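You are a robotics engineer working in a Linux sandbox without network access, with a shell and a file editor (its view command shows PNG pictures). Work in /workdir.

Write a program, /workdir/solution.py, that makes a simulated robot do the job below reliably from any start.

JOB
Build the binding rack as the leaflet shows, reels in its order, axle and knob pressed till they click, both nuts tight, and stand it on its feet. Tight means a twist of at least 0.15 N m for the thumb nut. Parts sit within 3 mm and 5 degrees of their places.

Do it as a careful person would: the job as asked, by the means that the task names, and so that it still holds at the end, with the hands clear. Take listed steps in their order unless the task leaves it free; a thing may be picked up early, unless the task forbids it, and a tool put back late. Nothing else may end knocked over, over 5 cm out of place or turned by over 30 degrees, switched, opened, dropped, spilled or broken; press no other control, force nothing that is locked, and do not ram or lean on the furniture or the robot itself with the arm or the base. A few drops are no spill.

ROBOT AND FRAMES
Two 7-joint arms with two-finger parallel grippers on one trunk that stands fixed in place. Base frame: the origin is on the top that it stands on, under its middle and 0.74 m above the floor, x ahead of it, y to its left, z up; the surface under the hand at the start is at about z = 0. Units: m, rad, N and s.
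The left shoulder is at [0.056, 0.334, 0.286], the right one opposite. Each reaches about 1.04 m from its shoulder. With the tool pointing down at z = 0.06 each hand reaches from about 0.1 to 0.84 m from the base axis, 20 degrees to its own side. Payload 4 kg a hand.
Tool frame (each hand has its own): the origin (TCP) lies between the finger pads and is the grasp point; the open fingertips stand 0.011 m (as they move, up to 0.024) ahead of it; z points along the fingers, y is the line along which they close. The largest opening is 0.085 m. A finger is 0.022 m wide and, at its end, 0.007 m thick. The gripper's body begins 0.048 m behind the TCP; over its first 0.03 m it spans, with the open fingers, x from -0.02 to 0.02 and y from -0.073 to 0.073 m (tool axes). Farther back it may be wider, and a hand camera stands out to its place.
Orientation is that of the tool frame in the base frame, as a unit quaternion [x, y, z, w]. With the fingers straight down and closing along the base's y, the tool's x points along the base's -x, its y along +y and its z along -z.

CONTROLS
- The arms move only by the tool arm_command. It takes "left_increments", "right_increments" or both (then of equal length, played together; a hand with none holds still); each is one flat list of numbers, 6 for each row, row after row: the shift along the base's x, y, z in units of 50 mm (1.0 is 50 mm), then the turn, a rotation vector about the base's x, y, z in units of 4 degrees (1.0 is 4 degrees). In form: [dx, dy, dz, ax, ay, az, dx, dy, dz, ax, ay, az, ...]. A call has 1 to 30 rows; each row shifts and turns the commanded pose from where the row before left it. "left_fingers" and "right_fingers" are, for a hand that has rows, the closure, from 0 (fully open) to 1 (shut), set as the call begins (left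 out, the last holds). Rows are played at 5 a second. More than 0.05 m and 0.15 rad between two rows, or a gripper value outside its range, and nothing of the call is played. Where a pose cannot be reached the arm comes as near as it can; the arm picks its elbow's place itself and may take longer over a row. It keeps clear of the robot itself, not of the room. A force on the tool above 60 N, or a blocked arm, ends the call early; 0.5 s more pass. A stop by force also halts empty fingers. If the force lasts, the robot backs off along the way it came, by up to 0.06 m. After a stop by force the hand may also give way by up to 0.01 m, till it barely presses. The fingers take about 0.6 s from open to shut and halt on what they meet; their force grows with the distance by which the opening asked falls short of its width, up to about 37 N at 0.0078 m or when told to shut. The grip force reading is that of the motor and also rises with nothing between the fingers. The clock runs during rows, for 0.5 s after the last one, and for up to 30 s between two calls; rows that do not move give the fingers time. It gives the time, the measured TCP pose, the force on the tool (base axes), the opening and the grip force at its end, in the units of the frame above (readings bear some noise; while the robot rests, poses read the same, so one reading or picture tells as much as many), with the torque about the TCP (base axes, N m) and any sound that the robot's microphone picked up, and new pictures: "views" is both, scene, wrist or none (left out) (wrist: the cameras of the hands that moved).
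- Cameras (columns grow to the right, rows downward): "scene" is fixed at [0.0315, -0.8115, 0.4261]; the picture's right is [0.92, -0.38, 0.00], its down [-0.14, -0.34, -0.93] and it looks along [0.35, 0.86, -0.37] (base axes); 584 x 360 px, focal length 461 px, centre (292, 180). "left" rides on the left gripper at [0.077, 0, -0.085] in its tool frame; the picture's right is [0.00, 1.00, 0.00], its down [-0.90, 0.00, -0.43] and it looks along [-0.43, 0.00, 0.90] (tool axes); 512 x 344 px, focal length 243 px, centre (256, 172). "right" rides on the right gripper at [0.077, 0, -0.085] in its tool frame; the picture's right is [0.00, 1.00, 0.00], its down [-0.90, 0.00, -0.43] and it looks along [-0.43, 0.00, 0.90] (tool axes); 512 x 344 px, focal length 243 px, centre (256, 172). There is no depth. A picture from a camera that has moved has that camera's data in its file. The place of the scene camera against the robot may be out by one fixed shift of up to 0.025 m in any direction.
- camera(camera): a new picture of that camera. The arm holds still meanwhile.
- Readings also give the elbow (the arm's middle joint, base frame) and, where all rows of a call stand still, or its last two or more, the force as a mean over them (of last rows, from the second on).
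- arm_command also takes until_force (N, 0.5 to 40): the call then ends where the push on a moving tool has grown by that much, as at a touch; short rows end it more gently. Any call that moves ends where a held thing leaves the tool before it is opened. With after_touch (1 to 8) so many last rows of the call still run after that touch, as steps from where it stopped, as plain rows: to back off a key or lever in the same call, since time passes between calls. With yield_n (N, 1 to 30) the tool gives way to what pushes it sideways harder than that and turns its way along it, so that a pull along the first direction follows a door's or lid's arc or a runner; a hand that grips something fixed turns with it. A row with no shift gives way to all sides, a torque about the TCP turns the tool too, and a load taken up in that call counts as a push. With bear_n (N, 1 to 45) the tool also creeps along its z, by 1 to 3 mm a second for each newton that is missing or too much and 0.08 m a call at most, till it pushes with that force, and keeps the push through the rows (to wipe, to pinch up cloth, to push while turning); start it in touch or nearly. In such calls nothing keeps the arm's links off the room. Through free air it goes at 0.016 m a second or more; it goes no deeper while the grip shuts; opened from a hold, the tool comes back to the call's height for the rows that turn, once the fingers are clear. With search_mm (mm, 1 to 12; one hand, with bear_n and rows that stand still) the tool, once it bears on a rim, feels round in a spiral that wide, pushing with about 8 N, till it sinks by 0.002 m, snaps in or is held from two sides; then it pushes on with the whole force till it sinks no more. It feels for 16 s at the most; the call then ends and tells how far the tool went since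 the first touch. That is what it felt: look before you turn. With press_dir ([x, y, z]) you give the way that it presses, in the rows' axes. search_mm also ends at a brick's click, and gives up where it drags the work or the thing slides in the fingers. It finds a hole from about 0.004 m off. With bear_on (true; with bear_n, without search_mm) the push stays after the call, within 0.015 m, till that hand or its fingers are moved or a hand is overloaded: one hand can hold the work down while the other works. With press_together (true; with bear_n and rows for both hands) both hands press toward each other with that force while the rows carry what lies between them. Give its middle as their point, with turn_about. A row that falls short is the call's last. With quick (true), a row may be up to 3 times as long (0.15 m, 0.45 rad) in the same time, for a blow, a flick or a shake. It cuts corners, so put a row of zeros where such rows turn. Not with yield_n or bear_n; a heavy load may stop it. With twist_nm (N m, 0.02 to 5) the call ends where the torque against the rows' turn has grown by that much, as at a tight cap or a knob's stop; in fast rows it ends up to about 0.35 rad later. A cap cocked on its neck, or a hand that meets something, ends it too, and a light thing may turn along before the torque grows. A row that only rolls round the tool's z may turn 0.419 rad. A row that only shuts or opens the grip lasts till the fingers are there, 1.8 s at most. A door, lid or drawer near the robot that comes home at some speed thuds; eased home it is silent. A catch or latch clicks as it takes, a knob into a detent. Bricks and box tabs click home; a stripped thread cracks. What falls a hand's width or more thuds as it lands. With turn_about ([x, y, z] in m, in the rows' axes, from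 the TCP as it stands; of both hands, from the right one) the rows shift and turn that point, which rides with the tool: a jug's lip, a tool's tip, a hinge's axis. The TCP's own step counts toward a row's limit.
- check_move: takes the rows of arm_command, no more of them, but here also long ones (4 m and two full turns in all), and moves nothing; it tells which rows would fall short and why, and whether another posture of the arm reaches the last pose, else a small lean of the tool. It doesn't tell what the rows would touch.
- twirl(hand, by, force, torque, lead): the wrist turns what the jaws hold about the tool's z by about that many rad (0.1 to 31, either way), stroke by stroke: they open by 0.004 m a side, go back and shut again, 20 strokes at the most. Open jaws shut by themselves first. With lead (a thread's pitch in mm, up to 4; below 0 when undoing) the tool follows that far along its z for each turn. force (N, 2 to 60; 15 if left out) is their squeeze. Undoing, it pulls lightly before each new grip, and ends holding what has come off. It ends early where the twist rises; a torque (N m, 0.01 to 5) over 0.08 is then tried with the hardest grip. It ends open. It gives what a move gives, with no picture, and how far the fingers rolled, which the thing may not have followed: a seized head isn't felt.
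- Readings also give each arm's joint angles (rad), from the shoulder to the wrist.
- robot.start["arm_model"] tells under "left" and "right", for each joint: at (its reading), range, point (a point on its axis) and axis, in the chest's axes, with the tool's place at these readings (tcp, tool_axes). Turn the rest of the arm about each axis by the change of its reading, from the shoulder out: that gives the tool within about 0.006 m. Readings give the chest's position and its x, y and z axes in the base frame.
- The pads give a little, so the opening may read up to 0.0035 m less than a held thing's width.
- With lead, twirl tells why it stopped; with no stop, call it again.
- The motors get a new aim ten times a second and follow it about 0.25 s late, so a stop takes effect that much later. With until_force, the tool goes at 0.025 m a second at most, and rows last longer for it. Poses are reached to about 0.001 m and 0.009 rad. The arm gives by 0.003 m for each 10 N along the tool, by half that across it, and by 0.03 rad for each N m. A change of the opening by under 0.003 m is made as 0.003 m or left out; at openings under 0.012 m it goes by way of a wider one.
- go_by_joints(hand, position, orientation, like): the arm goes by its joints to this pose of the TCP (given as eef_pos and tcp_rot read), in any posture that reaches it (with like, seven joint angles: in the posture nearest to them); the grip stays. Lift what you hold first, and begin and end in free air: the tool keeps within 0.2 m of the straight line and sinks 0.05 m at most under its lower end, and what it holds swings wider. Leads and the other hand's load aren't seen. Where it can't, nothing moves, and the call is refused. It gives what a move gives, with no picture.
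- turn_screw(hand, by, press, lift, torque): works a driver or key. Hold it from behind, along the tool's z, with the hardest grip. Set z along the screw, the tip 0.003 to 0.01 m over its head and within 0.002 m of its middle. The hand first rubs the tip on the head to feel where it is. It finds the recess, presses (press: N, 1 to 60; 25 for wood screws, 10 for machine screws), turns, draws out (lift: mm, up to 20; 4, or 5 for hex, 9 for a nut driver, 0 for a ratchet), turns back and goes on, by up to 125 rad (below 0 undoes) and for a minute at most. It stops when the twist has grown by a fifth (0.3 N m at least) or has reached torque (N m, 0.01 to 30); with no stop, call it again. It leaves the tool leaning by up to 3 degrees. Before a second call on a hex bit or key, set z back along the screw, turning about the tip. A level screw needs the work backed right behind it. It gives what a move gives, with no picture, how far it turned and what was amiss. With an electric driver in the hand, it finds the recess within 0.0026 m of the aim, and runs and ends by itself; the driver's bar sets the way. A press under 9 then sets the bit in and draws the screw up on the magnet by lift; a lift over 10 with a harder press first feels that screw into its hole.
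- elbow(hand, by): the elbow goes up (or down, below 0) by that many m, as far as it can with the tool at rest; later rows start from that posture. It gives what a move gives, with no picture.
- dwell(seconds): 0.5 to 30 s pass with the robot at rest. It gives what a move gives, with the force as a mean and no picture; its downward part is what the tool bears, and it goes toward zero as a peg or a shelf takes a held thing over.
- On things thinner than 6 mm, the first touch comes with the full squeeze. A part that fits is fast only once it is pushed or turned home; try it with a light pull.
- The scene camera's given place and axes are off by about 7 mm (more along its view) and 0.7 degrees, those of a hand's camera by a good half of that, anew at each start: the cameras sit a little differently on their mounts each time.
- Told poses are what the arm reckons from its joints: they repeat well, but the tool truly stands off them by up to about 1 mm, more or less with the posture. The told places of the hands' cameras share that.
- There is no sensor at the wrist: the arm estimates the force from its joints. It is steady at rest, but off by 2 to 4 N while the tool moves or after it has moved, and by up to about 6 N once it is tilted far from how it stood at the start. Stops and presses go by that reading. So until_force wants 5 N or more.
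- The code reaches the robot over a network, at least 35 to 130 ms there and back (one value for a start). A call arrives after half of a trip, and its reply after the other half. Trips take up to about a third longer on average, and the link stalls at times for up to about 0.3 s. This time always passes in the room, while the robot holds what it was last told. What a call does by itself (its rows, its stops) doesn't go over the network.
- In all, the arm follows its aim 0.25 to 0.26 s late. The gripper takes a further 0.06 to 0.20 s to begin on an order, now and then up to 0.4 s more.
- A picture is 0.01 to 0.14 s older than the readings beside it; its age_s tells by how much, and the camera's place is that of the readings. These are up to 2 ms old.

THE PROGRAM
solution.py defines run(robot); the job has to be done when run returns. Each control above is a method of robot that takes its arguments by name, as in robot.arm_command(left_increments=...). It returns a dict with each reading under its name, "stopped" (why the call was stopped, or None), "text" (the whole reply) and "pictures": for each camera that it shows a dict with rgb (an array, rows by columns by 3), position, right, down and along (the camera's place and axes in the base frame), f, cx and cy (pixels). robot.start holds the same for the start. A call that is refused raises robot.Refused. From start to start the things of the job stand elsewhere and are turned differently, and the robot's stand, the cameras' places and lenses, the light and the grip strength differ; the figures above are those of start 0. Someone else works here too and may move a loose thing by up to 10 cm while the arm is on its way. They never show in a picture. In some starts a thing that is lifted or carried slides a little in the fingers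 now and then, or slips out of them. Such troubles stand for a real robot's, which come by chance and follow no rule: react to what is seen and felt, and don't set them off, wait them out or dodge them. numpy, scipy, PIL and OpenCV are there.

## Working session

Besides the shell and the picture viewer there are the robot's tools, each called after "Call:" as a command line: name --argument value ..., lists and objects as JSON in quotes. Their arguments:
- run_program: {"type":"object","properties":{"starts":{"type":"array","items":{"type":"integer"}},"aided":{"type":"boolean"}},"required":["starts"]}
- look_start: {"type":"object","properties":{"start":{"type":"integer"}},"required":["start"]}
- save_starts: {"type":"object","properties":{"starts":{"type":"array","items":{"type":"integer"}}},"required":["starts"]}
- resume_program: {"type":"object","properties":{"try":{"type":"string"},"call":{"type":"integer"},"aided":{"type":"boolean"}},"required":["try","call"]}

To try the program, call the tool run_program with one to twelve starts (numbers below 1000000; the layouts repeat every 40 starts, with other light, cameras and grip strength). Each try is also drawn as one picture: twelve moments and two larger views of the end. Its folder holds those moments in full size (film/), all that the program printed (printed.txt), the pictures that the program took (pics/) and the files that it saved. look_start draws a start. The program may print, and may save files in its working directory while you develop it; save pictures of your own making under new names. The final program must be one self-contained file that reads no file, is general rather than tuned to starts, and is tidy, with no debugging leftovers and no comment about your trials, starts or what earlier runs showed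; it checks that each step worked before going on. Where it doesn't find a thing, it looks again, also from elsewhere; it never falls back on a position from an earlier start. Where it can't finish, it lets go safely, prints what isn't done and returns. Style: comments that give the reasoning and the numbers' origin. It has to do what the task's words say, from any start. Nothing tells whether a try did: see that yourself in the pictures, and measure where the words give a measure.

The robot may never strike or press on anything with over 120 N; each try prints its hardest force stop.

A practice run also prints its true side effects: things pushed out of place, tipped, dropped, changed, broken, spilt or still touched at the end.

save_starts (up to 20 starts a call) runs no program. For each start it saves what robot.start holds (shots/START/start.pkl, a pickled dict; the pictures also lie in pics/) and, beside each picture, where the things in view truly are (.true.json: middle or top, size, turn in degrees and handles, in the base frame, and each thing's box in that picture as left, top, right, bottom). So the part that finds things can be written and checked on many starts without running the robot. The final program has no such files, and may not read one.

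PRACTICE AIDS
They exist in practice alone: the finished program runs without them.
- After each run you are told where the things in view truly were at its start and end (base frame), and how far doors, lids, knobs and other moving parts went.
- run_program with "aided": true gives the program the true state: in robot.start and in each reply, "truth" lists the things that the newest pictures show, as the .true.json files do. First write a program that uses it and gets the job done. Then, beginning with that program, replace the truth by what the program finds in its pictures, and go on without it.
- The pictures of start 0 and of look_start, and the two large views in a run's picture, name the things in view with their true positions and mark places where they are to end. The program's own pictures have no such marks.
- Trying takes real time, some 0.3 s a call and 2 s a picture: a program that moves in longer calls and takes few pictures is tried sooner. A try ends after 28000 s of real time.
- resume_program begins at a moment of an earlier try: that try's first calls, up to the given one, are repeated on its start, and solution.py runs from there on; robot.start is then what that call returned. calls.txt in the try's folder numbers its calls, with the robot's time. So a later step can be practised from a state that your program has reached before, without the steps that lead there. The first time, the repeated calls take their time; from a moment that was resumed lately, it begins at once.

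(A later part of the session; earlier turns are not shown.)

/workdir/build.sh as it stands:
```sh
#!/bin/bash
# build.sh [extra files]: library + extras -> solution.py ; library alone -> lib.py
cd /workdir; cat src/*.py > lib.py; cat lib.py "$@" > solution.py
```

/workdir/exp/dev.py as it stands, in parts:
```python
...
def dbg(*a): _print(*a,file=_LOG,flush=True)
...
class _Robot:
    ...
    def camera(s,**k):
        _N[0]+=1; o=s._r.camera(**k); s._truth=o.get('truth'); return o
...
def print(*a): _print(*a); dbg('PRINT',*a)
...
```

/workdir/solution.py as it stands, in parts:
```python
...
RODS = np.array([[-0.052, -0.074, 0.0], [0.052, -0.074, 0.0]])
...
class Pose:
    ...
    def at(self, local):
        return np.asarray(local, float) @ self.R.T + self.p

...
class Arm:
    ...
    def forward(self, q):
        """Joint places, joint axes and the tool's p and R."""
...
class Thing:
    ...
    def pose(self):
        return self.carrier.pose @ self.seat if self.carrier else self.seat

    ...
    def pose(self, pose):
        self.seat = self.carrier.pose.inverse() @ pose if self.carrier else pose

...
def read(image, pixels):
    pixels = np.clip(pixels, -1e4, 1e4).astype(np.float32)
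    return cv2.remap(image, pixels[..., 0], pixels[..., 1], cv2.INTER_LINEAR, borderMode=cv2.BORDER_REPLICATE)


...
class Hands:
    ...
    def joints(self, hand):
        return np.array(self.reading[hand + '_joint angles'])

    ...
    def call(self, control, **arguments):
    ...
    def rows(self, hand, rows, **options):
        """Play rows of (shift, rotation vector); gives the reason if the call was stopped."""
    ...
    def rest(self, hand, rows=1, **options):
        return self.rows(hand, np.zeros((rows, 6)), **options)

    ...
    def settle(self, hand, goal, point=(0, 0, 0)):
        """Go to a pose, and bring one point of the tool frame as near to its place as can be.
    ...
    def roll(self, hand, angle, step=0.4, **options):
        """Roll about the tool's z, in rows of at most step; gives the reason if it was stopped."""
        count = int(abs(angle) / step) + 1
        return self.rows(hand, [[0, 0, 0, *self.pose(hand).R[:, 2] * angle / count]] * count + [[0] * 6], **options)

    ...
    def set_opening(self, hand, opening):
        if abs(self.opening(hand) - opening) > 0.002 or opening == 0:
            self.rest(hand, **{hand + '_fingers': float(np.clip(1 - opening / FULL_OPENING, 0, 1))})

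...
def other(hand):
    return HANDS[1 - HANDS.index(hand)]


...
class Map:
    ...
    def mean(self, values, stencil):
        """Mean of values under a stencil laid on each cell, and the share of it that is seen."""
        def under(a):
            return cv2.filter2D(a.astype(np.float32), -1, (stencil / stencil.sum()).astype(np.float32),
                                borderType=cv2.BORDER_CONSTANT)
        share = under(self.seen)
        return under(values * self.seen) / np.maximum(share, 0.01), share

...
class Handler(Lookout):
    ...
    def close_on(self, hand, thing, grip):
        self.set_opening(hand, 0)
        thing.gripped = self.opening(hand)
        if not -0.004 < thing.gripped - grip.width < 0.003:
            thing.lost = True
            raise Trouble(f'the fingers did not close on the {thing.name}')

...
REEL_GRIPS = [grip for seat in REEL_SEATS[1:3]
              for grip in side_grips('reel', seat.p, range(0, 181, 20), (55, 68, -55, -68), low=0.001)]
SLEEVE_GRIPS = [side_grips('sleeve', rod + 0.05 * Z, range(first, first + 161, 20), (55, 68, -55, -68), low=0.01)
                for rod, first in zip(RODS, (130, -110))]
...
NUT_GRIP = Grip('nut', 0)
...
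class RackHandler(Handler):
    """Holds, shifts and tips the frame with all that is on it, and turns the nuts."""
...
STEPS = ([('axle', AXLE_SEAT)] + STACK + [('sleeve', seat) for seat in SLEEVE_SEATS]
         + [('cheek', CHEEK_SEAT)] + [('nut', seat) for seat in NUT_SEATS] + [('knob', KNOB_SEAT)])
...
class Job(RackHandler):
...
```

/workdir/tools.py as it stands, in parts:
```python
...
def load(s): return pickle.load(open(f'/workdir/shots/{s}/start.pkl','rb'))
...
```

```bash
cd /workdir && cat > exp/nut.py <<'E'

# ---- experiment: torque against angle
STEPS[:] = [s for s in STEPS if s[0] in ('sleeve', 'cheek', 'nut')]
_sp = RackHandler.screw_plans
def _sp2(self, nut):
    far = int(np.linalg.norm(nut.seat.p[:2] - RODS[:, :2], axis=1).argmax())
    REEL_GRIPS[:] = SLEEVE_GRIPS[far][:1]
    return _sp(self, nut)
RackHandler.screw_plans = _sp2
Job.stand_up = lambda self: None
def _tq(self, hand, nut, label, n=2):
    rs = [self.reading]
    for _ in range(n):
        rs.append(self.robot.camera(camera=hand))
    tr = self.robot._truth or []
    nuts = [t for t in tr if t['name'] == 'thumb nut' and np.linalg.norm(np.array(t['centre'])[:2] - self.pose(hand).p[:2]) < 0.01]
    fr = [t for t in tr if t['name'] in ('rack frame', 'end cheek')]
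    o = other(hand)
    dbg('TQ', label, 'yaw %.3f' % self.pose(hand).yaw, 'tz', [r.get(hand + '_torque', [0, 0, None])[2] for r in rs], 'helper tz', [r.get(o + '_torque', [0, 0, None])[2] for r in rs],
        'F', rs[-1].get(hand + '_ft_force'), 'Fh', rs[-1].get(o + '_ft_force'), 'g', self.reading[hand + '_gripper_force'],
        'nut', [(t['yaw'], t['centre'][2]) for t in nuts], 'frame', [t['yaw'] for t in fr[:1]], 'heard', self.heard)
    return np.mean([r[hand + '_torque'][2] for r in rs if hand + '_torque' in r])
def _curve(self, hand, nut, at, total, step):
    self.settle(hand, at)
    self.close_on(hand, nut, NUT_GRIP)
    self.rows(hand, [[0, 0, -0.0005, 0, 0, 0]])
    self.heard.clear()
    t0 = _tq(self, hand, nut, 'gripped %.3f' % (nut.turned / 2 / np.pi))
    done = 0
    while done < total - step:
        st = self.roll(hand, step, 0.4)
        done += step
        t = _tq(self, hand, nut, 'step %.3f' % ((nut.turned + done) / 2 / np.pi))
        if st or abs(t - t0) > 2.5: break
    nut.turned += done
    self.set_opening(hand, NUT_GRIP.opening)
    _tq(self, hand, nut, 'opened')
    self.roll(hand, -done)
def _fast(self, hand, nut, at, angle):
    self.settle(hand, at)
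    self.close_on(hand, nut, NUT_GRIP)
    self.rows(hand, [[0, 0, -0.0015, 0, 0, 0]])
    st = self.roll(hand, angle, 0.4, twist_nm=0.5)
    rolled = (at.yaw - self.pose(hand).yaw + 0.1) % (2 * np.pi) - 0.1
    nut.turned += rolled
    _tq(self, hand, nut, 'fast %.3f %s' % (nut.turned / 2 / np.pi, bool(st)), 1)
    self.set_opening(hand, NUT_GRIP.opening)
    self.roll(hand, -rolled)
def _twirl(self, hand, nut, **k):
    self.heard.clear()
    self.call('twirl', hand=hand, lead=1.0, **k)
    dbg('TW', k, [l for l in self.reading['text'].split('\n') if not l.startswith(('left_', 'right_', 'chest'))], self.joints(hand))
    nut.turned += self.reading.get('fingers rolled', 0) or 0
    _tq(self, hand, nut, 'twirled %.3f' % (nut.turned / 2 / np.pi), 1)
    return self.reading['stopped'] or 'stopped' in self.reading['text']
def _back(self, hand, at):
    j = self.joints(hand)[6]
    self.set_opening(hand, NUT_GRIP.opening)
    s = np.sign(self.arms[hand].forward(self.joints(hand))[1][6] @ self.pose(hand).R[:, 2])
    self.roll(hand, s * (self._j7 - j))
def _turn_tight(self, hand, nut, at, stroke, hold):
    which = len(self.fast)
    variant = (int(round(abs(self.robot.start['left_eef_pos'][0]) * 1e4)) + which) % 2
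    dbg('VARIANT', variant, 'nut', which, 'stroke', stroke)
    self._j7 = self.joints(hand)[6]
    if which == 0:
        self.rest(hand)
        for k in range(3): _tq(self, hand, nut, 'rest', 3); self.rest(hand)
        for k in range(4): self.rest(hand, 8); dbg('REST8', self.reading[hand + '_torque'], self.reading[hand + '_ft_force'])
        dbg(self.reading['text'])
        for k in range(4): self.call('dwell', seconds=2.0); dbg('DWELL', self.reading[hand + '_torque'], self.reading[hand + '_ft_force'])
        dbg(self.reading['text'])
    if variant == 1 and which == 1:
        self.settle(hand, at)
        self.close_on(hold.hand, self.frame, hold.tag)
        for _ in range(2):
            if _twirl(self, hand, nut, by=25.0, torque=0.25): break
    else:
        while nut.turned + stroke < 5.8 * 2 * np.pi: _fast(self, hand, nut, at, stroke)
        self.close_on(hold.hand, self.frame, hold.tag)
        if variant == 1:
            self.settle(hand, at)
            _twirl(self, hand, nut, by=8.0, torque=0.25)
    if variant == 1:
        _back(self, hand, at)
        _curve(self, hand, nut, at, min(stroke, 0.9), 0.06)
    else:
        _curve(self, hand, nut, at, stroke, 0.15)
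RackHandler.turn_tight = _turn_tight
E
./build.sh exp/dev.py exp/nut.py && python -c "import ast;ast.parse(open('solution.py').read())" && python - <<'E'
import pickle,glob
for s in (1,2,3,5,6,7,8,9,11,12,14,0):
    for f in glob.glob('/workdir/runs/*_start%d/start.pkl'%s)[:1]:
        d=pickle.load(open(f,'rb')); print(s,int(round(abs(d['left_eef_pos'][0])*1e4))%2, end=' | ')
E
```

```text
1 0 | 2 0 | 3 1 | 5 1 | 6 1 | 7 1 | 8 1 | 9 1 | 11 1 | 12 1 | 14 1 | 0 1 | 
```

```bash
cd /workdir && sed -i "s/self.robot.start\['left_eef_pos'\]\[0\]/self.robot.start['left_eef_pos'][2]/" exp/nut.py && ./build.sh exp/dev.py exp/nut.py && python - <<'E'
import pickle,glob
for s in (1,2,3,5,6,7,8,9,11,12,14,0):
    for f in glob.glob('/workdir/runs/*_start%d/start.pkl'%s)[:1]:
        d=pickle.load(open(f,'rb')); print(s,int(round(abs(d['left_eef_pos'][2])*1e4))%2, end=' | ')
E
```

```text
1 1 | 2 0 | 3 1 | 5 0 | 6 0 | 7 1 | 8 0 | 9 1 | 11 1 | 12 1 | 14 0 | 0 1 | 
```

Call:
run_program --starts '[1,2,3,5,6,7,8,9,11,12,14,0]' --aided true

```text
start 1: the program ran to its end; ended at 1051 s after 697 calls; force stops 0; side effects: none; picture: runs/026_start1/film.png
truly, at the start (base frame, m): rack frame middle [0.339, 0.13, 0.107], turned -173.0 degrees; spacer ring middle [-0.019, -0.086, 0.005], turned -150.0 degrees; binding reel middle [0.269, -0.019, 0.015], turned 72.0 degrees; spacer ring middle [0.183, 0.129, 0.005], turned -135.0 degrees; binding reel middle [0.29, -0.21, 0.015], turned -77.0 degrees; spacer ring middle [0.077, 0.03, 0.005], turned -149.0 degrees; binding reel middle [0.041, -0.227, 0.015], turned -158.0 degrees; spacer ring middle [0.07, -0.156, 0.005], turned -63.0 degrees; binding reel middle [0.155, -0.185, 0.015], turned 110.0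 degrees; spacer ring middle [0.366, -0.025, 0.005], turned -150.0 degrees; rail sleeve middle [0.349, 0.419, 0.06], turned -107.0 degrees; rail sleeve middle [0.334, 0.372, 0.06], turned -107.0 degrees; rail sleeve middle [0.319, 0.324, 0.06], turned -107.0 degrees; rail sleeve middle [0.304, 0.276, 0.06], turned -107.0 degrees; end cheek middle [0.173, 0.616, 0.007], turned 167.0 degrees; reel axle middle [0.365, 0.47, 0.11], turned -107.0 degrees
truly, at the end (base frame, m): rack frame middle [0.32, 0.105, 0.107], turned 84.0 degrees; spacer ring middle [-0.019, -0.086, 0.005], turned -150.0 degrees; binding reel middle [0.269, -0.019, 0.015], turned 72.0 degrees; spacer ring middle [0.183, 0.129, 0.005], turned -135.0 degrees; binding reel middle [0.29, -0.21, 0.015], turned -77.0 degrees; spacer ring middle [0.077, 0.03, 0.005], turned -149.0 degrees; binding reel middle [0.041, -0.227, 0.015], turned -158.0 degrees; spacer ring middle [0.07, -0.156, 0.005], turned -63.0 degrees; binding reel middle [0.155, -0.185, 0.015], turned 110.0 degrees; spacer ring middle [0.366, -0.025, 0.005], turned -150.0 degrees; rail sleeve middle [0.367, 0.152, 0.145], turned -142.0 degrees; rail sleeve middle [0.355, 0.049, 0.145], turned 152.0 degrees; rail sleeve middle [0.366, 0.152, 0.058], turned 0.0 degrees; rail sleeve middle [0.355, 0.048, 0.058], turned -156.0 degrees; end cheek middle [0.321, 0.104, 0.195], turned 84.0 degrees; reel axle middle [0.365, 0.47, 0.11], turned -108.0 degrees
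Mishap: the sleeve does not go onto its place
Mishap: the sleeve does not go onto its place
The rack is built and stands on its feet.

start 2: the program ran to its end; ended at 2604 s after 1228 calls; force stops 0; side effects: none; picture: runs/026_start2/film.png
truly, at the start (base frame, m): rack frame middle [0.39, 0.083, 0.107], turned -87.0 degrees; spacer ring middle [0.471, -0.274, 0.005], turned 38.0 degrees; binding reel middle [0.221, -0.153, 0.015], turned 92.0 degrees; spacer ring middle [0.345, -0.116, 0.005], turned 119.0 degrees; binding reel middle [0.214, -0.072, 0.015], turned -110.0 degrees; spacer ring middle [0.484, 0.149, 0.005], turned 7.0 degrees; binding reel middle [0.306, -0.248, 0.015], turned -67.0 degrees; spacer ring middle [0.127, -0.198, 0.005], turned -21.0 degrees; binding reel middle [0.388, -0.256, 0.015], turned 0.0 degrees; spacer ring middle [0.447, -0.173, 0.005], turned 167.0 degrees; rail sleeve middle [0.419, 0.429, 0.06], turned -100.0 degrees; rail sleeve middle [0.41, 0.38, 0.06], turned -100.0 degrees; rail sleeve middle [0.401, 0.33, 0.06], turned -100.0 degrees; rail sleeve middle [0.392, 0.281, 0.06], turned -100.0 degrees; end cheek middle [0.181, 0.111, 0.007], turned -86.0 degrees; reel axle middle [0.429, 0.481, 0.11], turned -100.0 degrees
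truly, at the end (base frame, m): rack frame middle [0.354, 0.088, 0.107], turned -81.0 degrees; spacer ring middle [0.471, -0.274, 0.005], turned 38.0 degrees; binding reel middle [0.221, -0.153, 0.015], turned 92.0 degrees; spacer ring middle [0.321, -0.151, 0.005], turned 142.0 degrees; binding reel middle [0.281, 0.351, 0.015], turned 40.0 degrees; spacer ring middle [0.484, 0.149, 0.005], turned 7.0 degrees; binding reel middle [0.306, -0.248, 0.015], turned -67.0 degrees; spacer ring middle [0.127, -0.198, 0.005], turned -21.0 degrees; binding reel middle [0.388, -0.256, 0.015], turned 0.0 degrees; spacer ring middle [0.447, -0.173, 0.005], turned 167.0 degrees; rail sleeve middle [0.322, 0.03, 0.145], turned -169.0 degrees; rail sleeve middle [0.305, 0.133, 0.145], turned -130.0 degrees; rail sleeve middle [0.323, 0.031, 0.058], turned -180.0 degrees; rail sleeve middle [0.305, 0.133, 0.058], turned 173.0 degrees; end cheek middle [0.354, 0.088, 0.195], turned -81.0 degrees; reel axle middle [0.429, 0.481, 0.11], turned -100.0 degrees
Mishap: the frame is no longer where it was
Mishap: the fingers did not close on the nut
Mishap: the nut cannot be taken as its seat requires
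Mishap: the nut cannot be taken as its seat requires
Mishap: the nut cannot be taken as its seat requires
Mishap: the nut cannot be taken as its seat requires
Mishap: the nut cannot be taken as its seat requires
Mishap: the nut cannot be taken as its seat requires
Stopped: that did not get better with more tries. Not done: nut, standing the rack up

start 3: the program ran to its end; ended at 893 s after 653 calls; force stops 0; side effects: none; picture: runs/026_start3/film.png
truly, at the start (base frame, m): rack frame middle [0.338, 0.154, 0.107], turned -8.0 degrees; spacer ring middle [0.453, 0.211, 0.005], turned 10.0 degrees; binding reel middle [0.117, -0.063, 0.015], turned -56.0 degrees; spacer ring middle [0.158, -0.254, 0.005], turned -127.0 degrees; binding reel middle [0.342, -0.231, 0.015], turned 154.0 degrees; spacer ring middle [0.189, -0.084, 0.005], turned 37.0 degrees; binding reel middle [0.15, 0.146, 0.015], turned 64.0 degrees; spacer ring middle [0.374, -0.154, 0.005], turned 88.0 degrees; binding reel middle [0.41, -0.073, 0.015], turned -18.0 degrees; spacer ring middle [0.331, -0.063, 0.005], turned -5.0 degrees; rail sleeve middle [0.401, 0.434, 0.06], turned -84.0 degrees; rail sleeve middle [0.407, 0.384, 0.06], turned -84.0 degrees; rail sleeve middle [0.412, 0.334, 0.06], turned -84.0 degrees; rail sleeve middle [0.417, 0.285, 0.06], turned -84.0 degrees; end cheek middle [0.222, 0.339, 0.007], turned 180.0 degrees; reel axle middle [0.396, 0.486, 0.11], turned -84.0 degrees
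truly, at the end (base frame, m): rack frame middle [0.364, 0.161, 0.107], turned -29.0 degrees; spacer ring middle [0.453, 0.211, 0.005], turned 10.0 degrees; binding reel middle [0.117, -0.063, 0.015], turned -56.0 degrees; spacer ring middle [0.158, -0.254, 0.005], turned -127.0 degrees; binding reel middle [0.342, -0.231, 0.015], turned 154.0 degrees; spacer ring middle [0.189, -0.084, 0.005], turned 37.0 degrees; binding reel middle [0.15, 0.146, 0.015], turned 64.0 degrees; spacer ring middle [0.374, -0.154, 0.005], turned 88.0 degrees; binding reel middle [0.41, -0.073, 0.015], turned -18.0 degrees; spacer ring middle [0.331, -0.063, 0.005], turned -5.0 degrees; rail sleeve middle [0.389, 0.1, 0.145], turned -144.0 degrees; rail sleeve middle [0.298, 0.151, 0.145], turned -148.0 degrees; rail sleeve middle [0.39, 0.1, 0.058], turned -119.0 degrees; rail sleeve middle [0.298, 0.151, 0.058], turned -171.0 degrees; end cheek middle [0.363, 0.161, 0.195], turned -30.0 degrees; reel axle middle [0.396, 0.486, 0.11], turned -84.0 degrees
Mishap: the frame has been moved
Mishap: the fingers did not close on the frame
The rack is built and stands on its feet.

start 5: the program ran to its end; ended at 867 s after 534 calls; force stops 0; side effects: none; picture: runs/026_start5/film.png
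truly, at the start (base frame, m): rack frame middle [0.293, -0.08, 0.107], turned -180.0 degrees; spacer ring middle [0.315, -0.192, 0.005], turned -72.0 degrees; binding reel middle [0.359, -0.405, 0.015], turned 13.0 degrees; spacer ring middle [0.402, -0.093, 0.005], turned -153.0 degrees; binding reel middle [0.217, -0.397, 0.015], turned 131.0 degrees; spacer ring middle [0.284, -0.315, 0.005], turned -153.0 degrees; binding reel middle [0.153, -0.281, 0.015], turned -83.0 degrees; spacer ring middle [0.273, -0.246, 0.005], turned -163.0 degrees; binding reel middle [0.385, -0.224, 0.015], turned 21.0 degrees; spacer ring middle [0.301, -0.526, 0.005], turned 168.0 degrees; rail sleeve middle [0.442, 0.262, 0.06], turned -96.0 degrees; rail sleeve middle [0.437, 0.212, 0.06], turned -96.0 degrees; rail sleeve middle [0.431, 0.163, 0.06], turned -96.0 degrees; rail sleeve middle [0.426, 0.113, 0.06], turned -96.0 degrees; end cheek middle [0.126, 0.188, 0.007], turned -155.0 degrees; reel axle middle [0.447, 0.315, 0.11], turned -96.0 degrees
truly, at the end (base frame, m): rack frame middle [0.279, -0.068, 0.107], turned 166.0 degrees; spacer ring middle [0.315, -0.192, 0.005], turned -72.0 degrees; binding reel middle [0.359, -0.405, 0.015], turned 13.0 degrees; spacer ring middle [0.402, -0.093, 0.005], turned -153.0 degrees; binding reel middle [0.217, -0.397, 0.015], turned 131.0 degrees; spacer ring middle [0.284, -0.315, 0.005], turned -153.0 degrees; binding reel middle [0.153, -0.281, 0.015], turned -83.0 degrees; spacer ring middle [0.273, -0.246, 0.005], turned -163.0 degrees; binding reel middle [0.385, -0.224, 0.015], turned 21.0 degrees; spacer ring middle [0.301, -0.526, 0.005], turned 168.0 degrees; rail sleeve middle [0.239, -0.015, 0.145], turned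 -169.0 degrees; rail sleeve middle [0.34, -0.04, 0.145], turned -146.0 degrees; rail sleeve middle [0.239, -0.014, 0.058], turned 169.0 degrees; rail sleeve middle [0.34, -0.041, 0.058], turned 6.0 degrees; end cheek middle [0.28, -0.067, 0.195], turned 166.0 degrees; thumb nut middle [0.239, -0.015, 0.21], turned 172.0 degrees
Mishap: the frame is no longer where it was
The rack is built and stands on its feet.

start 6: the program ran to its end; ended at 2654 s after 1260 calls; force stops 0; side effects: none; picture: runs/026_start6/film.png
truly, at the start (base frame, m): rack frame middle [0.196, 0.331, 0.107], turned 3.0 degrees; spacer ring middle [0.221, -0.211, 0.005], turned -129.0 degrees; spacer ring middle [0.386, 0.173, 0.005], turned -102.0 degrees; binding reel middle [0.394, -0.18, 0.015], turned 154.0 degrees; spacer ring middle [0.287, 0.078, 0.005], turned -64.0 degrees; binding reel middle [0.233, -0.123, 0.015], turned -48.0 degrees; spacer ring middle [0.403, -0.343, 0.005], turned -131.0 degrees; binding reel middle [0.395, 0.019, 0.015], turned 11.0 degrees; spacer ring middle [0.202, 0.018, 0.005], turned 125.0 degrees; rail sleeve middle [0.414, 0.455, 0.06], turned -88.0 degrees; rail sleeve middle [0.416, 0.405, 0.06], turned -88.0 degrees; rail sleeve middle [0.417, 0.355, 0.06], turned -88.0 degrees; rail sleeve middle [0.418, 0.305, 0.06], turned -88.0 degrees; end cheek middle [0.194, 0.14, 0.007], turned -90.0 degrees; reel axle middle [0.413, 0.508, 0.11], turned -88.0 degrees; thumb nut middle [0.495, 0.297, 0.007], turned 153.0 degrees
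truly, at the end (base frame, m): rack frame middle [0.235, 0.325, 0.107], turned 30.0 degrees; spacer ring middle [0.221, -0.211, 0.005], turned -129.0 degrees; binding reel middle [0.078, -0.2, 0.015], turned 10.0 degrees; spacer ring middle [0.386, 0.173, 0.005], turned -102.0 degrees; binding reel middle [0.394, -0.18, 0.015], turned 154.0 degrees; spacer ring middle [0.36, -0.099, 0.005], turned -141.0 degrees; binding reel middle [0.233, -0.123, 0.015], turned -48.0 degrees; spacer ring middle [0.403, -0.343, 0.005], turned -131.0 degrees; binding reel middle [0.24, -0.05, 0.015], turned 86.0 degrees; spacer ring middle [0.2, 0.001, 0.005], turned 171.0 degrees; rail sleeve middle [0.301, 0.316, 0.145], turned -106.0 degrees; rail sleeve middle [0.211, 0.263, 0.145], turned -139.0 degrees; rail sleeve middle [0.3, 0.316, 0.058], turned -59.0 degrees; rail sleeve middle [0.211, 0.263, 0.058], turned -164.0 degrees; end cheek middle [0.235, 0.325, 0.195], turned 30.0 degrees; reel axle middle [0.412, 0.508, 0.11], turned -89.0 degrees
Mishap: the frame is no longer where it was
Mishap: the fingers did not close on the nut
Mishap: the nut cannot be taken as its seat requires
Mishap: the nut cannot be taken as its seat requires
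Mishap: the nut cannot be taken as its seat requires
Mishap: the nut cannot be taken as its seat requires
Mishap: the nut cannot be taken as its seat requires
Mishap: the nut cannot be taken as its seat requires
Stopped: that did not get better with more tries. Not done: nut, standing the rack up

start 7: the program ran to its end; ended at 857 s after 606 calls; force stops 0; side effects: none; picture: runs/026_start7/film.png
truly, at the start (base frame, m): rack frame middle [0.259, 0.052, 0.107], turned -90.0 degrees; spacer ring middle [0.324, -0.22, 0.005], turned 36.0 degrees; binding reel middle [0.301, -0.317, 0.015], turned -42.0 degrees; spacer ring middle [0.125, 0.079, 0.005], turned -39.0 degrees; binding reel middle [0.245, -0.09, 0.015], turned -67.0 degrees; spacer ring middle [0.303, 0.227, 0.005], turned -177.0 degrees; binding reel middle [0.094, 0.006, 0.015], turned -71.0 degrees; spacer ring middle [0.032, -0.106, 0.005], turned 134.0 degrees; binding reel middle [0.121, -0.21, 0.015], turned -54.0 degrees; spacer ring middle [0.39, -0.014, 0.005], turned -7.0 degrees; rail sleeve middle [0.4, 0.366, 0.06], turned -77.0 degrees; rail sleeve middle [0.411, 0.317, 0.06], turned -77.0 degrees; rail sleeve middle [0.422, 0.268, 0.06], turned -77.0 degrees; rail sleeve middle [0.433, 0.219, 0.06], turned -77.0 degrees; end cheek middle [0.184, 0.458, 0.007], turned 92.0 degrees; reel axle middle [0.388, 0.417, 0.11], turned -77.0 degrees
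truly, at the end (base frame, m): rack frame middle [0.251, 0.053, 0.107], turned -109.0 degrees; spacer ring middle [0.324, -0.22, 0.005], turned 36.0 degrees; binding reel middle [0.301, -0.317, 0.015], turned -42.0 degrees; spacer ring middle [0.125, 0.079, 0.005], turned -39.0 degrees; binding reel middle [0.245, -0.09, 0.015], turned -67.0 degrees; spacer ring middle [0.303, 0.227, 0.005], turned -177.0 degrees; binding reel middle [0.094, 0.006, 0.015], turned -71.0 degrees; spacer ring middle [0.032, -0.106, 0.005], turned 134.0 degrees; binding reel middle [0.121, -0.21, 0.015], turned -54.0 degrees; spacer ring middle [0.39, -0.014, 0.005], turned -7.0 degrees; rail sleeve middle [0.195, 0.017, 0.145], turned -138.0 degrees; rail sleeve middle [0.229, 0.116, 0.145], turned -119.0 degrees; rail sleeve middle [0.196, 0.018, 0.058], turned -135.0 degrees; rail sleeve middle [0.23, 0.116, 0.058], turned 164.0 degrees; end cheek middle [0.251, 0.053, 0.195], turned -109.0 degrees; reel axle middle [0.388, 0.418, 0.11], turned -77.0 degrees
Mishap: the sleeve slipped out of the left hand
The rack is built and stands on its feet.

start 8: the program ran to its end; ended at 782 s after 548 calls; force stops 0; side effects: br nut1 is still touched; picture: runs/026_start8/film.png
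truly, at the start (base frame, m): rack frame middle [0.266, 0.158, 0.107], turned 26.0 degrees; spacer ring middle [0.403, 0.218, 0.005], turned 127.0 degrees; binding reel middle [0.374, -0.188, 0.015], turned 164.0 degrees; spacer ring middle [0.283, 0.007, 0.005], turned -178.0 degrees; binding reel middle [0.333, -0.318, 0.015], turned -140.0 degrees; spacer ring middle [0.223, 0.041, 0.005], turned 94.0 degrees; binding reel middle [0.09, -0.217, 0.015], turned 108.0 degrees; spacer ring middle [0.227, -0.01, 0.005], turned 66.0 degrees; binding reel middle [0.43, -0.281, 0.015], turned -37.0 degrees; spacer ring middle [0.283, -0.096, 0.005], turned -142.0 degrees; rail sleeve middle [0.426, 0.468, 0.06], turned -109.0 degrees; rail sleeve middle [0.41, 0.42, 0.06], turned -109.0 degrees; rail sleeve middle [0.394, 0.373, 0.06], turned -109.0 degrees; rail sleeve middle [0.378, 0.326, 0.06], turned -109.0 degrees; end cheek middle [0.218, 0.501, 0.007], turned -62.0 degrees; reel axle middle [0.443, 0.518, 0.11], turned -109.0 degrees
truly, at the end (base frame, m): rack frame middle [0.263, 0.159, 0.107], turned 21.0 degrees; spacer ring middle [0.403, 0.218, 0.005], turned 127.0 degrees; binding reel middle [0.374, -0.188, 0.015], turned 164.0 degrees; spacer ring middle [0.283, 0.007, 0.005], turned -178.0 degrees; binding reel middle [0.333, -0.318, 0.015], turned -140.0 degrees; spacer ring middle [0.223, 0.041, 0.005], turned 94.0 degrees; binding reel middle [0.09, -0.217, 0.015], turned 108.0 degrees; spacer ring middle [0.227, -0.01, 0.005], turned 66.0 degrees; binding reel middle [0.43, -0.281, 0.015], turned -37.0 degrees; spacer ring middle [0.283, -0.096, 0.005], turned -142.0 degrees; rail sleeve middle [0.326, 0.139, 0.145], turned -139.0 degrees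; rail sleeve middle [0.228, 0.102, 0.145], turned 175.0 degrees; rail sleeve middle [0.327, 0.139, 0.058], turned 30.0 degrees; rail sleeve middle [0.228, 0.102, 0.058], turned -177.0 degrees; end cheek middle [0.262, 0.159, 0.195], turned 21.0 degrees; reel axle middle [0.443, 0.518, 0.11], turned -109.0 degrees
Mishap: the sleeve slipped out of the left hand
Mishap: the frame is no longer where it was
Mishap: the frame is no longer where it was
Mishap: the nut slipped out of the left hand
Mishap: the nut slipped out of the left hand
Mishap: the frame is no longer where it was
Mishap: the left arm found no way back
Mishap: the left arm found no way back
Mishap: the left arm found no way back
Mishap: the left arm found no way back
Mishap: the left arm found no way back
Mishap: the left arm found no way back
Mishap: the left arm found no way back
Stopped: that did not get better with more tries. Not done: nut, standing the rack up

start 9: the program ran to its end; ended at 824 s after 579 calls; force stops 0; side effects: none; picture: runs/026_start9/film.png
truly, at the start (base frame, m): rack frame middle [0.423, 0.102, 0.107], turned -91.0 degrees; spacer ring middle [0.428, -0.003, 0.005], turned 6.0 degrees; binding reel middle [0.236, 0.03, 0.015], turned 45.0 degrees; spacer ring middle [0.295, -0.081, 0.005], turned 148.0 degrees; binding reel middle [0.44, -0.267, 0.015], turned -110.0 degrees; spacer ring middle [0.158, -0.292, 0.005], turned 66.0 degrees; binding reel middle [0.279, -0.281, 0.015], turned -102.0 degrees; spacer ring middle [0.214, -0.208, 0.005], turned 97.0 degrees; binding reel middle [0.281, 0.173, 0.015], turned 34.0 degrees; spacer ring middle [0.341, -0.178, 0.005], turned 30.0 degrees; rail sleeve middle [0.446, 0.412, 0.06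], turned -91.0 degrees; rail sleeve middle [0.445, 0.362, 0.06], turned -91.0 degrees; rail sleeve middle [0.445, 0.312, 0.06], turned -91.0 degrees; rail sleeve middle [0.444, 0.262, 0.06], turned -91.0 degrees; end cheek middle [0.638, 0.283, 0.007], turned -108.0 degrees; reel axle middle [0.446, 0.465, 0.11], turned -91.0 degrees
truly, at the end (base frame, m): rack frame middle [0.418, 0.097, 0.107], turned -113.0 degrees; spacer ring middle [0.428, -0.003, 0.005], turned 6.0 degrees; binding reel middle [0.236, 0.03, 0.015], turned 45.0 degrees; spacer ring middle [0.295, -0.081, 0.005], turned 148.0 degrees; binding reel middle [0.44, -0.267, 0.015], turned -110.0 degrees; spacer ring middle [0.158, -0.292, 0.005], turned 66.0 degrees; binding reel middle [0.279, -0.281, 0.015], turned -102.0 degrees; spacer ring middle [0.214, -0.208, 0.005], turned 97.0 degrees; binding reel middle [0.281, 0.173, 0.015], turned 34.0 degrees; spacer ring middle [0.341, -0.178, 0.005], turned 30.0 degrees; rail sleeve middle [0.36, 0.065, 0.145], turned -165.0 degrees; rail sleeve middle [0.4, 0.161, 0.145], turned -145.0 degrees; rail sleeve middle [0.361, 0.065, 0.058], turned 174.0 degrees; rail sleeve middle [0.4, 0.161, 0.058], turned 163.0 degrees; end cheek middle [0.418, 0.097, 0.195], turned -113.0 degrees; reel axle middle [0.446, 0.466, 0.11], turned -91.0 degrees
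The rack is built and stands on its feet.

start 11: the program ran to its end; ended at 867 s after 607 calls; force stops 0; side effects: none; picture: runs/026_start11/film.png
truly, at the start (base frame, m): rack frame middle [0.331, -0.036, 0.107], turned -64.0 degrees; spacer ring middle [0.209, 0.122, 0.005], turned 157.0 degrees; binding reel middle [0.165, -0.1, 0.015], turned -77.0 degrees; spacer ring middle [0.459, -0.026, 0.005], turned -63.0 degrees; binding reel middle [0.318, -0.365, 0.015], turned 114.0 degrees; spacer ring middle [0.32, -0.202, 0.005], turned 121.0 degrees; binding reel middle [0.245, -0.226, 0.015], turned 123.0 degrees; spacer ring middle [0.479, -0.298, 0.005], turned -170.0 degrees; binding reel middle [0.402, -0.224, 0.015], turned -9.0 degrees; spacer ring middle [0.176, -0.345, 0.005], turned 175.0 degrees; rail sleeve middle [0.538, 0.262, 0.06], turned -111.0 degrees; rail sleeve middle [0.52, 0.215, 0.06], turned -111.0 degrees; rail sleeve middle [0.501, 0.169, 0.06], turned -111.0 degrees; rail sleeve middle [0.483, 0.122, 0.06], turned -111.0 degrees; end cheek middle [0.329, 0.176, 0.007], turned -76.0 degrees; reel axle middle [0.557, 0.311, 0.11], turned -111.0 degrees
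truly, at the end (base frame, m): rack frame middle [0.337, -0.035, 0.107], turned -71.0 degrees; spacer ring middle [0.209, 0.122, 0.005], turned 157.0 degrees; binding reel middle [0.165, -0.1, 0.015], turned -77.0 degrees; spacer ring middle [0.459, -0.026, 0.005], turned -63.0 degrees; binding reel middle [0.318, -0.365, 0.015], turned 114.0 degrees; spacer ring middle [0.32, -0.202, 0.005], turned 121.0 degrees; binding reel middle [0.245, -0.226, 0.015], turned 123.0 degrees; spacer ring middle [0.479, -0.298, 0.005], turned -170.0 degrees; binding reel middle [0.402, -0.224, 0.015], turned -9.0 degrees; spacer ring middle [0.176, -0.345, 0.005], turned 175.0 degrees; rail sleeve middle [0.315, -0.098, 0.145], turned 177.0 degrees; rail sleeve middle [0.281, 0.001, 0.145], turned -161.0 degrees; rail sleeve middle [0.315, -0.097, 0.058], turned -168.0 degrees; rail sleeve middle [0.281, 0.001, 0.058], turned -161.0 degrees; end cheek middle [0.336, -0.035, 0.195], turned -71.0 degrees; reel axle middle [0.557, 0.311, 0.11], turned -111.0 degrees
The rack is built and stands on its feet.

start 12: the program ran to its end; ended at 916 s after 652 calls; force stops 0; side effects: none; picture: runs/026_start12/film.png
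truly, at the start (base frame, m): rack frame middle [0.393, 0.178, 0.107], turned -89.0 degrees; spacer ring middle [0.358, -0.056, 0.005], turned 55.0 degrees; binding reel middle [0.473, -0.214, 0.015], turned 78.0 degrees; spacer ring middle [0.293, -0.156, 0.005], turned 77.0 degrees; binding reel middle [0.112, -0.018, 0.015], turned -43.0 degrees; spacer ring middle [0.224, 0.068, 0.005], turned -85.0 degrees; binding reel middle [0.115, -0.175, 0.015], turned 29.0 degrees; spacer ring middle [0.493, 0.145, 0.005], turned 76.0 degrees; binding reel middle [0.221, 0.162, 0.015], turned -71.0 degrees; spacer ring middle [0.343, -0.268, 0.005], turned 26.0 degrees; rail sleeve middle [0.463, 0.504, 0.06], turned -64.0 degrees; rail sleeve middle [0.485, 0.46, 0.06], turned -64.0 degrees; rail sleeve middle [0.507, 0.415, 0.06], turned -64.0 degrees; rail sleeve middle [0.529, 0.37, 0.06], turned -64.0 degrees; end cheek middle [0.203, 0.302, 0.007], turned -177.0 degrees; reel axle middle [0.439, 0.552, 0.11], turned -64.0 degrees
truly, at the end (base frame, m): rack frame middle [0.396, 0.177, 0.107], turned -101.0 degrees; spacer ring middle [0.358, -0.056, 0.005], turned 55.0 degrees; binding reel middle [0.473, -0.214, 0.015], turned 78.0 degrees; spacer ring middle [0.293, -0.156, 0.005], turned 77.0 degrees; binding reel middle [0.112, -0.018, 0.015], turned -43.0 degrees; spacer ring middle [0.224, 0.068, 0.005], turned -85.0 degrees; binding reel middle [0.115, -0.175, 0.015], turned 29.0 degrees; spacer ring middle [0.493, 0.145, 0.005], turned 76.0 degrees; binding reel middle [0.221, 0.162, 0.015], turned -71.0 degrees; spacer ring middle [0.343, -0.268, 0.005], turned 26.0 degrees; rail sleeve middle [0.345, 0.134, 0.145], turned -104.0 degrees; rail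 sleeve middle [0.365, 0.236, 0.145], turned -133.0 degrees; rail sleeve middle [0.345, 0.135, 0.058], turned -86.0 degrees; rail sleeve middle [0.366, 0.237, 0.058], turned 70.0 degrees; end cheek middle [0.395, 0.177, 0.195], turned -101.0 degrees; reel axle middle [0.439, 0.553, 0.11], turned -64.0 degrees
Mishap: the frame is no longer where it was
The rack is built and stands on its feet.

start 14: the program ran to its end; ended at 823 s after 537 calls; force stops 0; side effects: none; picture: runs/026_start14/film.png
truly, at the start (base frame, m): rack frame middle [0.375, 0.231, 0.107], turned -5.0 degrees; spacer ring middle [0.341, -0.018, 0.005], turned 26.0 degrees; binding reel middle [0.324, -0.141, 0.015], turned -53.0 degrees; spacer ring middle [0.541, -0.241, 0.005], turned -53.0 degrees; binding reel middle [0.426, -0.291, 0.015], turned -92.0 degrees; spacer ring middle [0.231, 0.177, 0.005], turned 19.0 degrees; binding reel middle [0.348, 0.057, 0.015], turned -107.0 degrees; spacer ring middle [0.351, 0.133, 0.005], turned -75.0 degrees; binding reel middle [0.267, -0.305, 0.015], turned 63.0 degrees; spacer ring middle [0.475, -0.005, 0.005], turned 77.0 degrees; rail sleeve middle [0.393, 0.499, 0.06], turned -86.0 degrees; rail sleeve middle [0.396, 0.449, 0.06], turned -86.0 degrees; rail sleeve middle [0.4, 0.399, 0.06], turned -86.0 degrees; rail sleeve middle [0.403, 0.349, 0.06], turned -86.0 degrees; end cheek middle [0.167, 0.459, 0.007], turned -96.0 degrees; reel axle middle [0.389, 0.552, 0.11], turned -86.0 degrees
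truly, at the end (base frame, m): rack frame middle [0.387, 0.222, 0.107], turned -14.0 degrees; spacer ring middle [0.341, -0.018, 0.005], turned 26.0 degrees; binding reel middle [0.324, -0.141, 0.015], turned -53.0 degrees; spacer ring middle [0.541, -0.241, 0.005], turned -53.0 degrees; binding reel middle [0.426, -0.291, 0.015], turned -92.0 degrees; spacer ring middle [0.231, 0.177, 0.005], turned 19.0 degrees; binding reel middle [0.348, 0.057, 0.015], turned -107.0 degrees; spacer ring middle [0.351, 0.133, 0.005], turned -75.0 degrees; binding reel middle [0.267, -0.305, 0.015], turned 63.0 degrees; spacer ring middle [0.475, -0.005, 0.005], turned 77.0 degrees; rail sleeve middle [0.427, 0.17, 0.145], turned -139.0 degrees; rail sleeve middle [0.326, 0.195, 0.145], turned -136.0 degrees; rail sleeve middle [0.427, 0.17, 0.058], turned -139.0 degrees; rail sleeve middle [0.325, 0.196, 0.058], turned -165.0 degrees; end cheek middle [0.386, 0.222, 0.195], turned -14.0 degrees; reel axle middle [0.389, 0.552, 0.11], turned -86.0 degrees
The rack is built and stands on its feet.

start 0: the program ran to its end; ended at 2142 s after 1025 calls; force stops 0; side effects: none; picture: runs/026_start0/film.png
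truly, at the start (base frame, m): rack frame middle [0.291, 0.066, 0.107], turned 92.0 degrees; spacer ring middle [0.42, -0.174, 0.005], turned 16.0 degrees; binding reel middle [0.168, -0.228, 0.015], turned 67.0 degrees; spacer ring middle [0.197, -0.053, 0.005], turned 90.0 degrees; binding reel middle [0.371, -0.259, 0.015], turned -16.0 degrees; spacer ring middle [0.431, -0.421, 0.005], turned 173.0 degrees; binding reel middle [0.155, -0.135, 0.015], turned 23.0 degrees; spacer ring middle [0.408, 0.02, 0.005], turned -145.0 degrees; binding reel middle [0.374, -0.071, 0.015], turned 26.0 degrees; spacer ring middle [0.236, -0.292, 0.005], turned -77.0 degrees; rail sleeve middle [0.474, 0.337, 0.06], turned -89.0 degrees; rail sleeve middle [0.475, 0.287, 0.06], turned -89.0 degrees; rail sleeve middle [0.475, 0.237, 0.06], turned -89.0 degrees; rail sleeve middle [0.476, 0.187, 0.06], turned -89.0 degrees; end cheek middle [0.241, 0.253, 0.007], turned -74.0 degrees; reel axle middle [0.473, 0.39, 0.11], turned -89.0 degrees
truly, at the end (base frame, m): rack frame middle [0.301, 0.028, 0.107], turned 87.0 degrees; spacer ring middle [0.42, -0.174, 0.005], turned 16.0 degrees; binding reel middle [0.168, -0.228, 0.015], turned 67.0 degrees; spacer ring middle [0.36, 0.3, 0.005], turned -156.0 degrees; binding reel middle [0.371, -0.259, 0.015], turned -16.0 degrees; spacer ring middle [0.431, -0.421, 0.005], turned 173.0 degrees; binding reel middle [0.481, -0.301, 0.015], turned -127.0 degrees; spacer ring middle [0.408, 0.02, 0.005], turned -145.0 degrees; binding reel middle [0.24, 0.3, 0.015], turned 98.0 degrees; spacer ring middle [0.236, -0.292, 0.005], turned -77.0 degrees; rail sleeve middle [0.345, 0.078, 0.145], turned -95.0 degrees; rail sleeve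 middle [0.34, -0.026, 0.145], turned -129.0 degrees; rail sleeve middle [0.344, 0.079, 0.058], turned -127.0 degrees; rail sleeve middle [0.339, -0.026, 0.058], turned -137.0 degrees; end cheek middle [0.301, 0.027, 0.191], turned 87.0 degrees; reel axle middle [0.473, 0.391, 0.11], turned -89.0 degrees
Mishap: the fingers did not close on the nut
Mishap: the frame is no longer where it was
Mishap: the nut fell when it was let go
Mishap: the nut cannot be taken as its seat requires
Mishap: the nut cannot be taken as its seat requires
Mishap: the nut cannot be taken as its seat requires
Mishap: the nut cannot be taken as its seat requires
Mishap: the nut cannot be taken as its seat requires
Stopped: that did not get better with more tries. Not done: nut, nut, standing the rack up
```

```bash
cd /workdir; grep -E "^(TQ|TW|VARIANT|REST8|DWELL|PRINT|real)" runs/026_start1/dev.txt | sed 's/None, *//g; s/helper //; s/heard.*\[\]//' | cut -c1-200
```

```text
PRINT Mishap: the sleeve does not go onto its place
PRINT Mishap: the sleeve does not go onto its place
VARIANT 1 nut 0 stroke 4.5
TQ rest yaw 2.590 tz [-0.02, None] tz [0.01, None] F None Fh None g 0.0 nut [] frame [89.0] 
TQ rest yaw 2.590 tz [-0.03, None] tz [0.01, None] F None Fh None g 0.0 nut [] frame [89.0] 
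TQ rest yaw 2.590 tz [-0.03, None] tz [-0.02, None] F None Fh None g 0.0 nut [] frame [89.0] 
REST8 [0.45, -0.02, -0.02] [0.0, -2.6, -0.4]
REST8 [0.44, -0.03, -0.02] [0.0, -2.5, -0.3]
REST8 [0.44, -0.01, -0.04] [0.0, -2.5, -0.4]
REST8 [0.43, -0.02, -0.03] [0.1, -2.4, -0.4]
DWELL [0.45, -0.03, -0.01] [0.0, -2.5, -0.5]
DWELL [0.43, -0.03, -0.03] [0.0, -2.4, -0.5]
DWELL [0.44, -0.01, -0.03] [0.1, -2.6, -0.4]
DWELL [0.46, -0.03, -0.02] [0.0, -2.5, -0.5]
TQ fast 0.717 False yaw -1.919 tz [-0.1, None] tz [-0.01, None] F None Fh None g 37.2 nut [] frame [87.0] 
TQ fast 1.434 False yaw -1.916 tz [0.05, None] tz [-0.01, None] F None Fh None g 37.9 nut [] frame [84.0] 
TQ fast 2.150 False yaw -1.915 tz [0.0, None] tz [-0.02, None] F None Fh None g 38.1 nut [] frame [84.0] 
TQ fast 2.867 False yaw -1.919 tz [-0.12, None] tz [-0.05, None] F None Fh None g 37.3 nut [] frame [84.0] 
TQ fast 3.584 False yaw -1.916 tz [-0.07, None] tz [-0.05, None] F None Fh None g 37.7 nut [] frame [84.0] 
TQ fast 4.300 False yaw -1.916 tz [-0.08, None] tz [-0.01, None] F None Fh None g 37.4 nut [] frame [84.0] 
TQ fast 5.017 False yaw -1.919 tz [-0.03, None] tz [-0.04, None] F None Fh None g 37.6 nut [] frame [84.0] 
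TQ fast 5.735 False yaw -1.919 tz [-0.09, None] tz [-0.03, None] F None Fh None g 37.9 nut [] frame [84.0] 
TW {'by': 8.0, 'torque': 0.25} ['t: 744.8', 'fingers rolled: 2.077', 'strokes: 3', 'stopped: the twist at the wrist rose to the torque asked for'] [ 0.326  0.688 -1.026  1.477  0.595  1.312 -0.166]
TQ twirled 6.065 yaw 1.235 tz [-0.11, None] tz [-0.25, None] F None Fh None g 0.1 nut [] frame [88.0] 
TQ gripped 6.065 yaw 2.582 tz [0.04, None] tz [-0.18, None] F None Fh None g 37.6 nut [] frame [88.0] 
TQ step 6.075 yaw 2.528 tz [0.23, None] tz [-0.13, None] F None Fh None g 38.0 nut [] frame [87.0] 
TQ step 6.084 yaw 2.473 tz [0.27, None] tz [-0.15, None] F None Fh None g 37.3 nut [] frame [86.0] 
TQ step 6.094 yaw 2.414 tz [0.3, None] tz [-0.13, None] F None Fh None g 37.7 nut [] frame [86.0] 
TQ step 6.103 yaw 2.353 tz [0.32, None] tz [-0.11, None] F None Fh None g 37.2 nut [] frame [86.0] 
TQ step 6.113 yaw 2.294 tz [0.3, None] tz [-0.1, None] F None Fh None g 38.1 nut [] frame [86.0] 
TQ step 6.122 yaw 2.230 tz [0.27, None] tz [-0.08, None] F None Fh None g 38.1 nut [] frame [86.0] 
TQ step 6.132 yaw 2.172 tz [0.23, None] tz [-0.06, None] F None Fh None g 38.0 nut [] frame [86.0] 
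TQ step 6.141 yaw 2.106 tz [0.12, None] tz [-0.02, None] F None Fh None g 38.1 nut [] frame [86.0] 
TQ step 6.151 yaw 2.046 tz [0.08, None] tz [0.02, None] F None Fh None g 37.6 nut [] frame [86.0] 
TQ step 6.161 yaw 1.982 tz [-0.06, None] tz [0.05, None] F None Fh None g 37.7 nut [] frame [87.0] 
TQ step 6.170 yaw 1.919 tz [-0.29, None] tz [-0.03, None] F None Fh None g 37.5 nut [] frame [88.0] 
TQ step 6.180 yaw 1.869 tz [0.14, None] tz [-0.09, None] F None Fh None g 37.4 nut [] frame [87.0] 
TQ step 6.189 yaw 1.815 tz [0.33, None] tz [-0.03, None] F None Fh None g 38.0 nut [] frame [86.0] 
TQ step 6.199 yaw 1.761 tz [0.33, None] tz [0.0, None] F None Fh None g 37.5 nut [] frame [86.0] 
TQ opened yaw 1.763 tz [-0.05, None] tz [0.02, None] F None Fh None g 0.0 nut [] frame [86.0] 
VARIANT 0 nut 1 stroke 4.5
TQ fast 0.717 False yaw 2.759 tz [0.21, None] tz [0.0, None] F None Fh None g 37.6 nut [] frame [85.0] 
TQ fast 1.433 False yaw 2.767 tz [0.07, None] tz [0.0, None] F None Fh None g 38.2 nut [] frame [82.0] 
TQ fast 2.150 False yaw 2.761 tz [0.0, None] tz [0.01, None] F None Fh None g 37.6 nut [] frame [82.0] 
TQ fast 2.867 False yaw 2.761 tz [0.08, None] tz [0.01, None] F None Fh None g 37.1 nut [] frame [82.0] 
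TQ fast 3.583 False yaw 2.765 tz [0.03, None] tz [0.07, None] F None Fh None g 37.8 nut [] frame [82.0] 
TQ fast 4.299 False yaw 2.761 tz [-0.09, None] tz [0.07, None] F None Fh None g 38.1 nut [] frame [82.0] 
TQ fast 5.016 False yaw 2.761 tz [-0.03, None] tz [0.04, None] F None Fh None g 38.3 nut [] frame [82.0] 
TQ fast 5.733 False yaw 2.759 tz [0.02, None] tz [0.02, None] F None Fh None g 38.1 nut [] frame [81.0] 
TQ gripped 5.733 yaw 0.981 tz [-0.11, None] tz [0.03, None] F None Fh None g 37.2 nut [] frame [85.0] 
TQ step 5.757 yaw 0.832 tz [-0.07, None] tz [-0.01, None] F None Fh None g 38.0 nut [] frame [85.0] 
TQ step 5.781 yaw 0.685 tz [-0.06, None] tz [-0.13, None] F None Fh None g 37.5 nut [] frame [85.0] 
TQ step 5.805 yaw 0.537 tz [-0.03, None] tz [-0.14, None] F None Fh None g 37.4 nut [] frame [85.0] 
TQ step 5.829 yaw 0.382 tz [-0.11, None] tz [-0.2, None] F None Fh None g 38.3 nut [] frame [85.0] 
TQ step 5.853 yaw 0.237 tz [0.1, None] tz [-0.14, None] F None Fh None g 38.1 nut [] frame [85.0] 
TQ step 5.877 yaw 0.092 tz [-0.03, None] tz [-0.17, None] F None Fh None g 38.2 nut [] frame [85.0] 
TQ step 5.900 yaw -0.064 tz [-0.01, None] tz [-0.2, None] F None Fh None g 37.6 nut [] frame [85.0] 
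TQ step 5.924 yaw -0.214 tz [0.05, None] tz [-0.22, None] F None Fh None g 37.6 nut [] frame [85.0] 
TQ step 5.948 yaw -0.362 tz [0.17, None] tz [-0.23, None] F None Fh None g 37.8 nut [] frame [85.0] 
TQ step 5.972 yaw -0.514 tz [-0.06, None] tz [-0.16, None] F None Fh None g 38.0 nut [] frame [85.0] 
TQ step 5.996 yaw -0.664 tz [0.01, None] tz [-0.07, None] F None Fh None g 37.4 nut [] frame [85.0] 
TQ step 6.020 yaw -0.812 tz [0.13, None] tz [-0.13, None] F None Fh None g 38.0 nut [] frame [85.0] 
TQ step 6.044 yaw -0.954 tz [0.16, None] tz [-0.07, None] F None Fh None g 38.2 nut [] frame [85.0] 
TQ step 6.068 yaw -1.106 tz [0.32, None] tz [-0.22, None] F None Fh None g 37.8 nut [] frame [85.0] 
TQ step 6.091 yaw -1.250 tz [0.42, None] tz [-0.29, None] F None Fh None g 37.5 nut [] frame [85.0] 
TQ step 6.115 yaw -1.397 tz [0.65, None] tz [-0.25, None] F None Fh None g 37.8 nut [] frame [84.0] 
TQ step 6.139 yaw -1.548 tz [0.76, None] tz [-0.32, None] F None Fh None g 37.7 nut [] frame [84.0] 
TQ step 6.163 yaw -1.702 tz [0.41, None] tz [-0.19, None] F None Fh None g 38.2 nut [] frame [84.0] 
TQ step 6.187 yaw -1.859 tz [0.23, None] tz [-0.15, None] F None Fh None g 37.3 nut [] frame [85.0] 
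TQ step 6.211 yaw -2.010 tz [0.09, None] tz [-0.03, None] F None Fh None g 37.5 nut [] frame [85.0] 
TQ step 6.235 yaw -2.170 tz [-0.06, None] tz [0.1, None] F None Fh None g 37.7 nut [] frame [85.0] 
TQ step 6.259 yaw -2.295 tz [0.58, None] tz [-0.41, None] F None Fh None g 37.4 nut [] frame [84.0] 
TQ step 6.282 yaw -2.452 tz [0.3, None] tz [-0.21, None] F None Fh None g 37.7 nut [] frame [84.0] 
TQ step 6.306 yaw -2.605 tz [0.27, None] tz [-0.41, None] F None Fh None g 38.0 nut [] frame [84.0] 
TQ step 6.330 yaw -2.761 tz [-0.04, None] tz [-0.21, None] F None Fh None g 37.4 nut [] frame [84.0] 
TQ step 6.354 yaw -2.913 tz [0.19, None] tz [-0.27, None] F None Fh None g 37.7 nut [] frame [84.0] 
TQ step 6.378 yaw -3.056 tz [0.5, None] tz [-0.64, None] F None Fh None g 38.3 nut [] frame [84.0] 
TQ step 6.402 yaw 3.088 tz [0.72, None] tz [-0.61, None] F None Fh None g 38.2 nut [] frame [82.0] 
TQ step 6.426 yaw 2.935 tz [0.54, None] tz [-0.45, None] F None Fh None g 37.8 nut [] frame [82.0] 
TQ opened yaw 2.935 tz [0.09, None] tz [0.13, None] F None Fh None g 0.0 nut [] frame [83.0] 
PRINT The rack is built and stands on its feet.
real 1930 s, cpu 27 s
```

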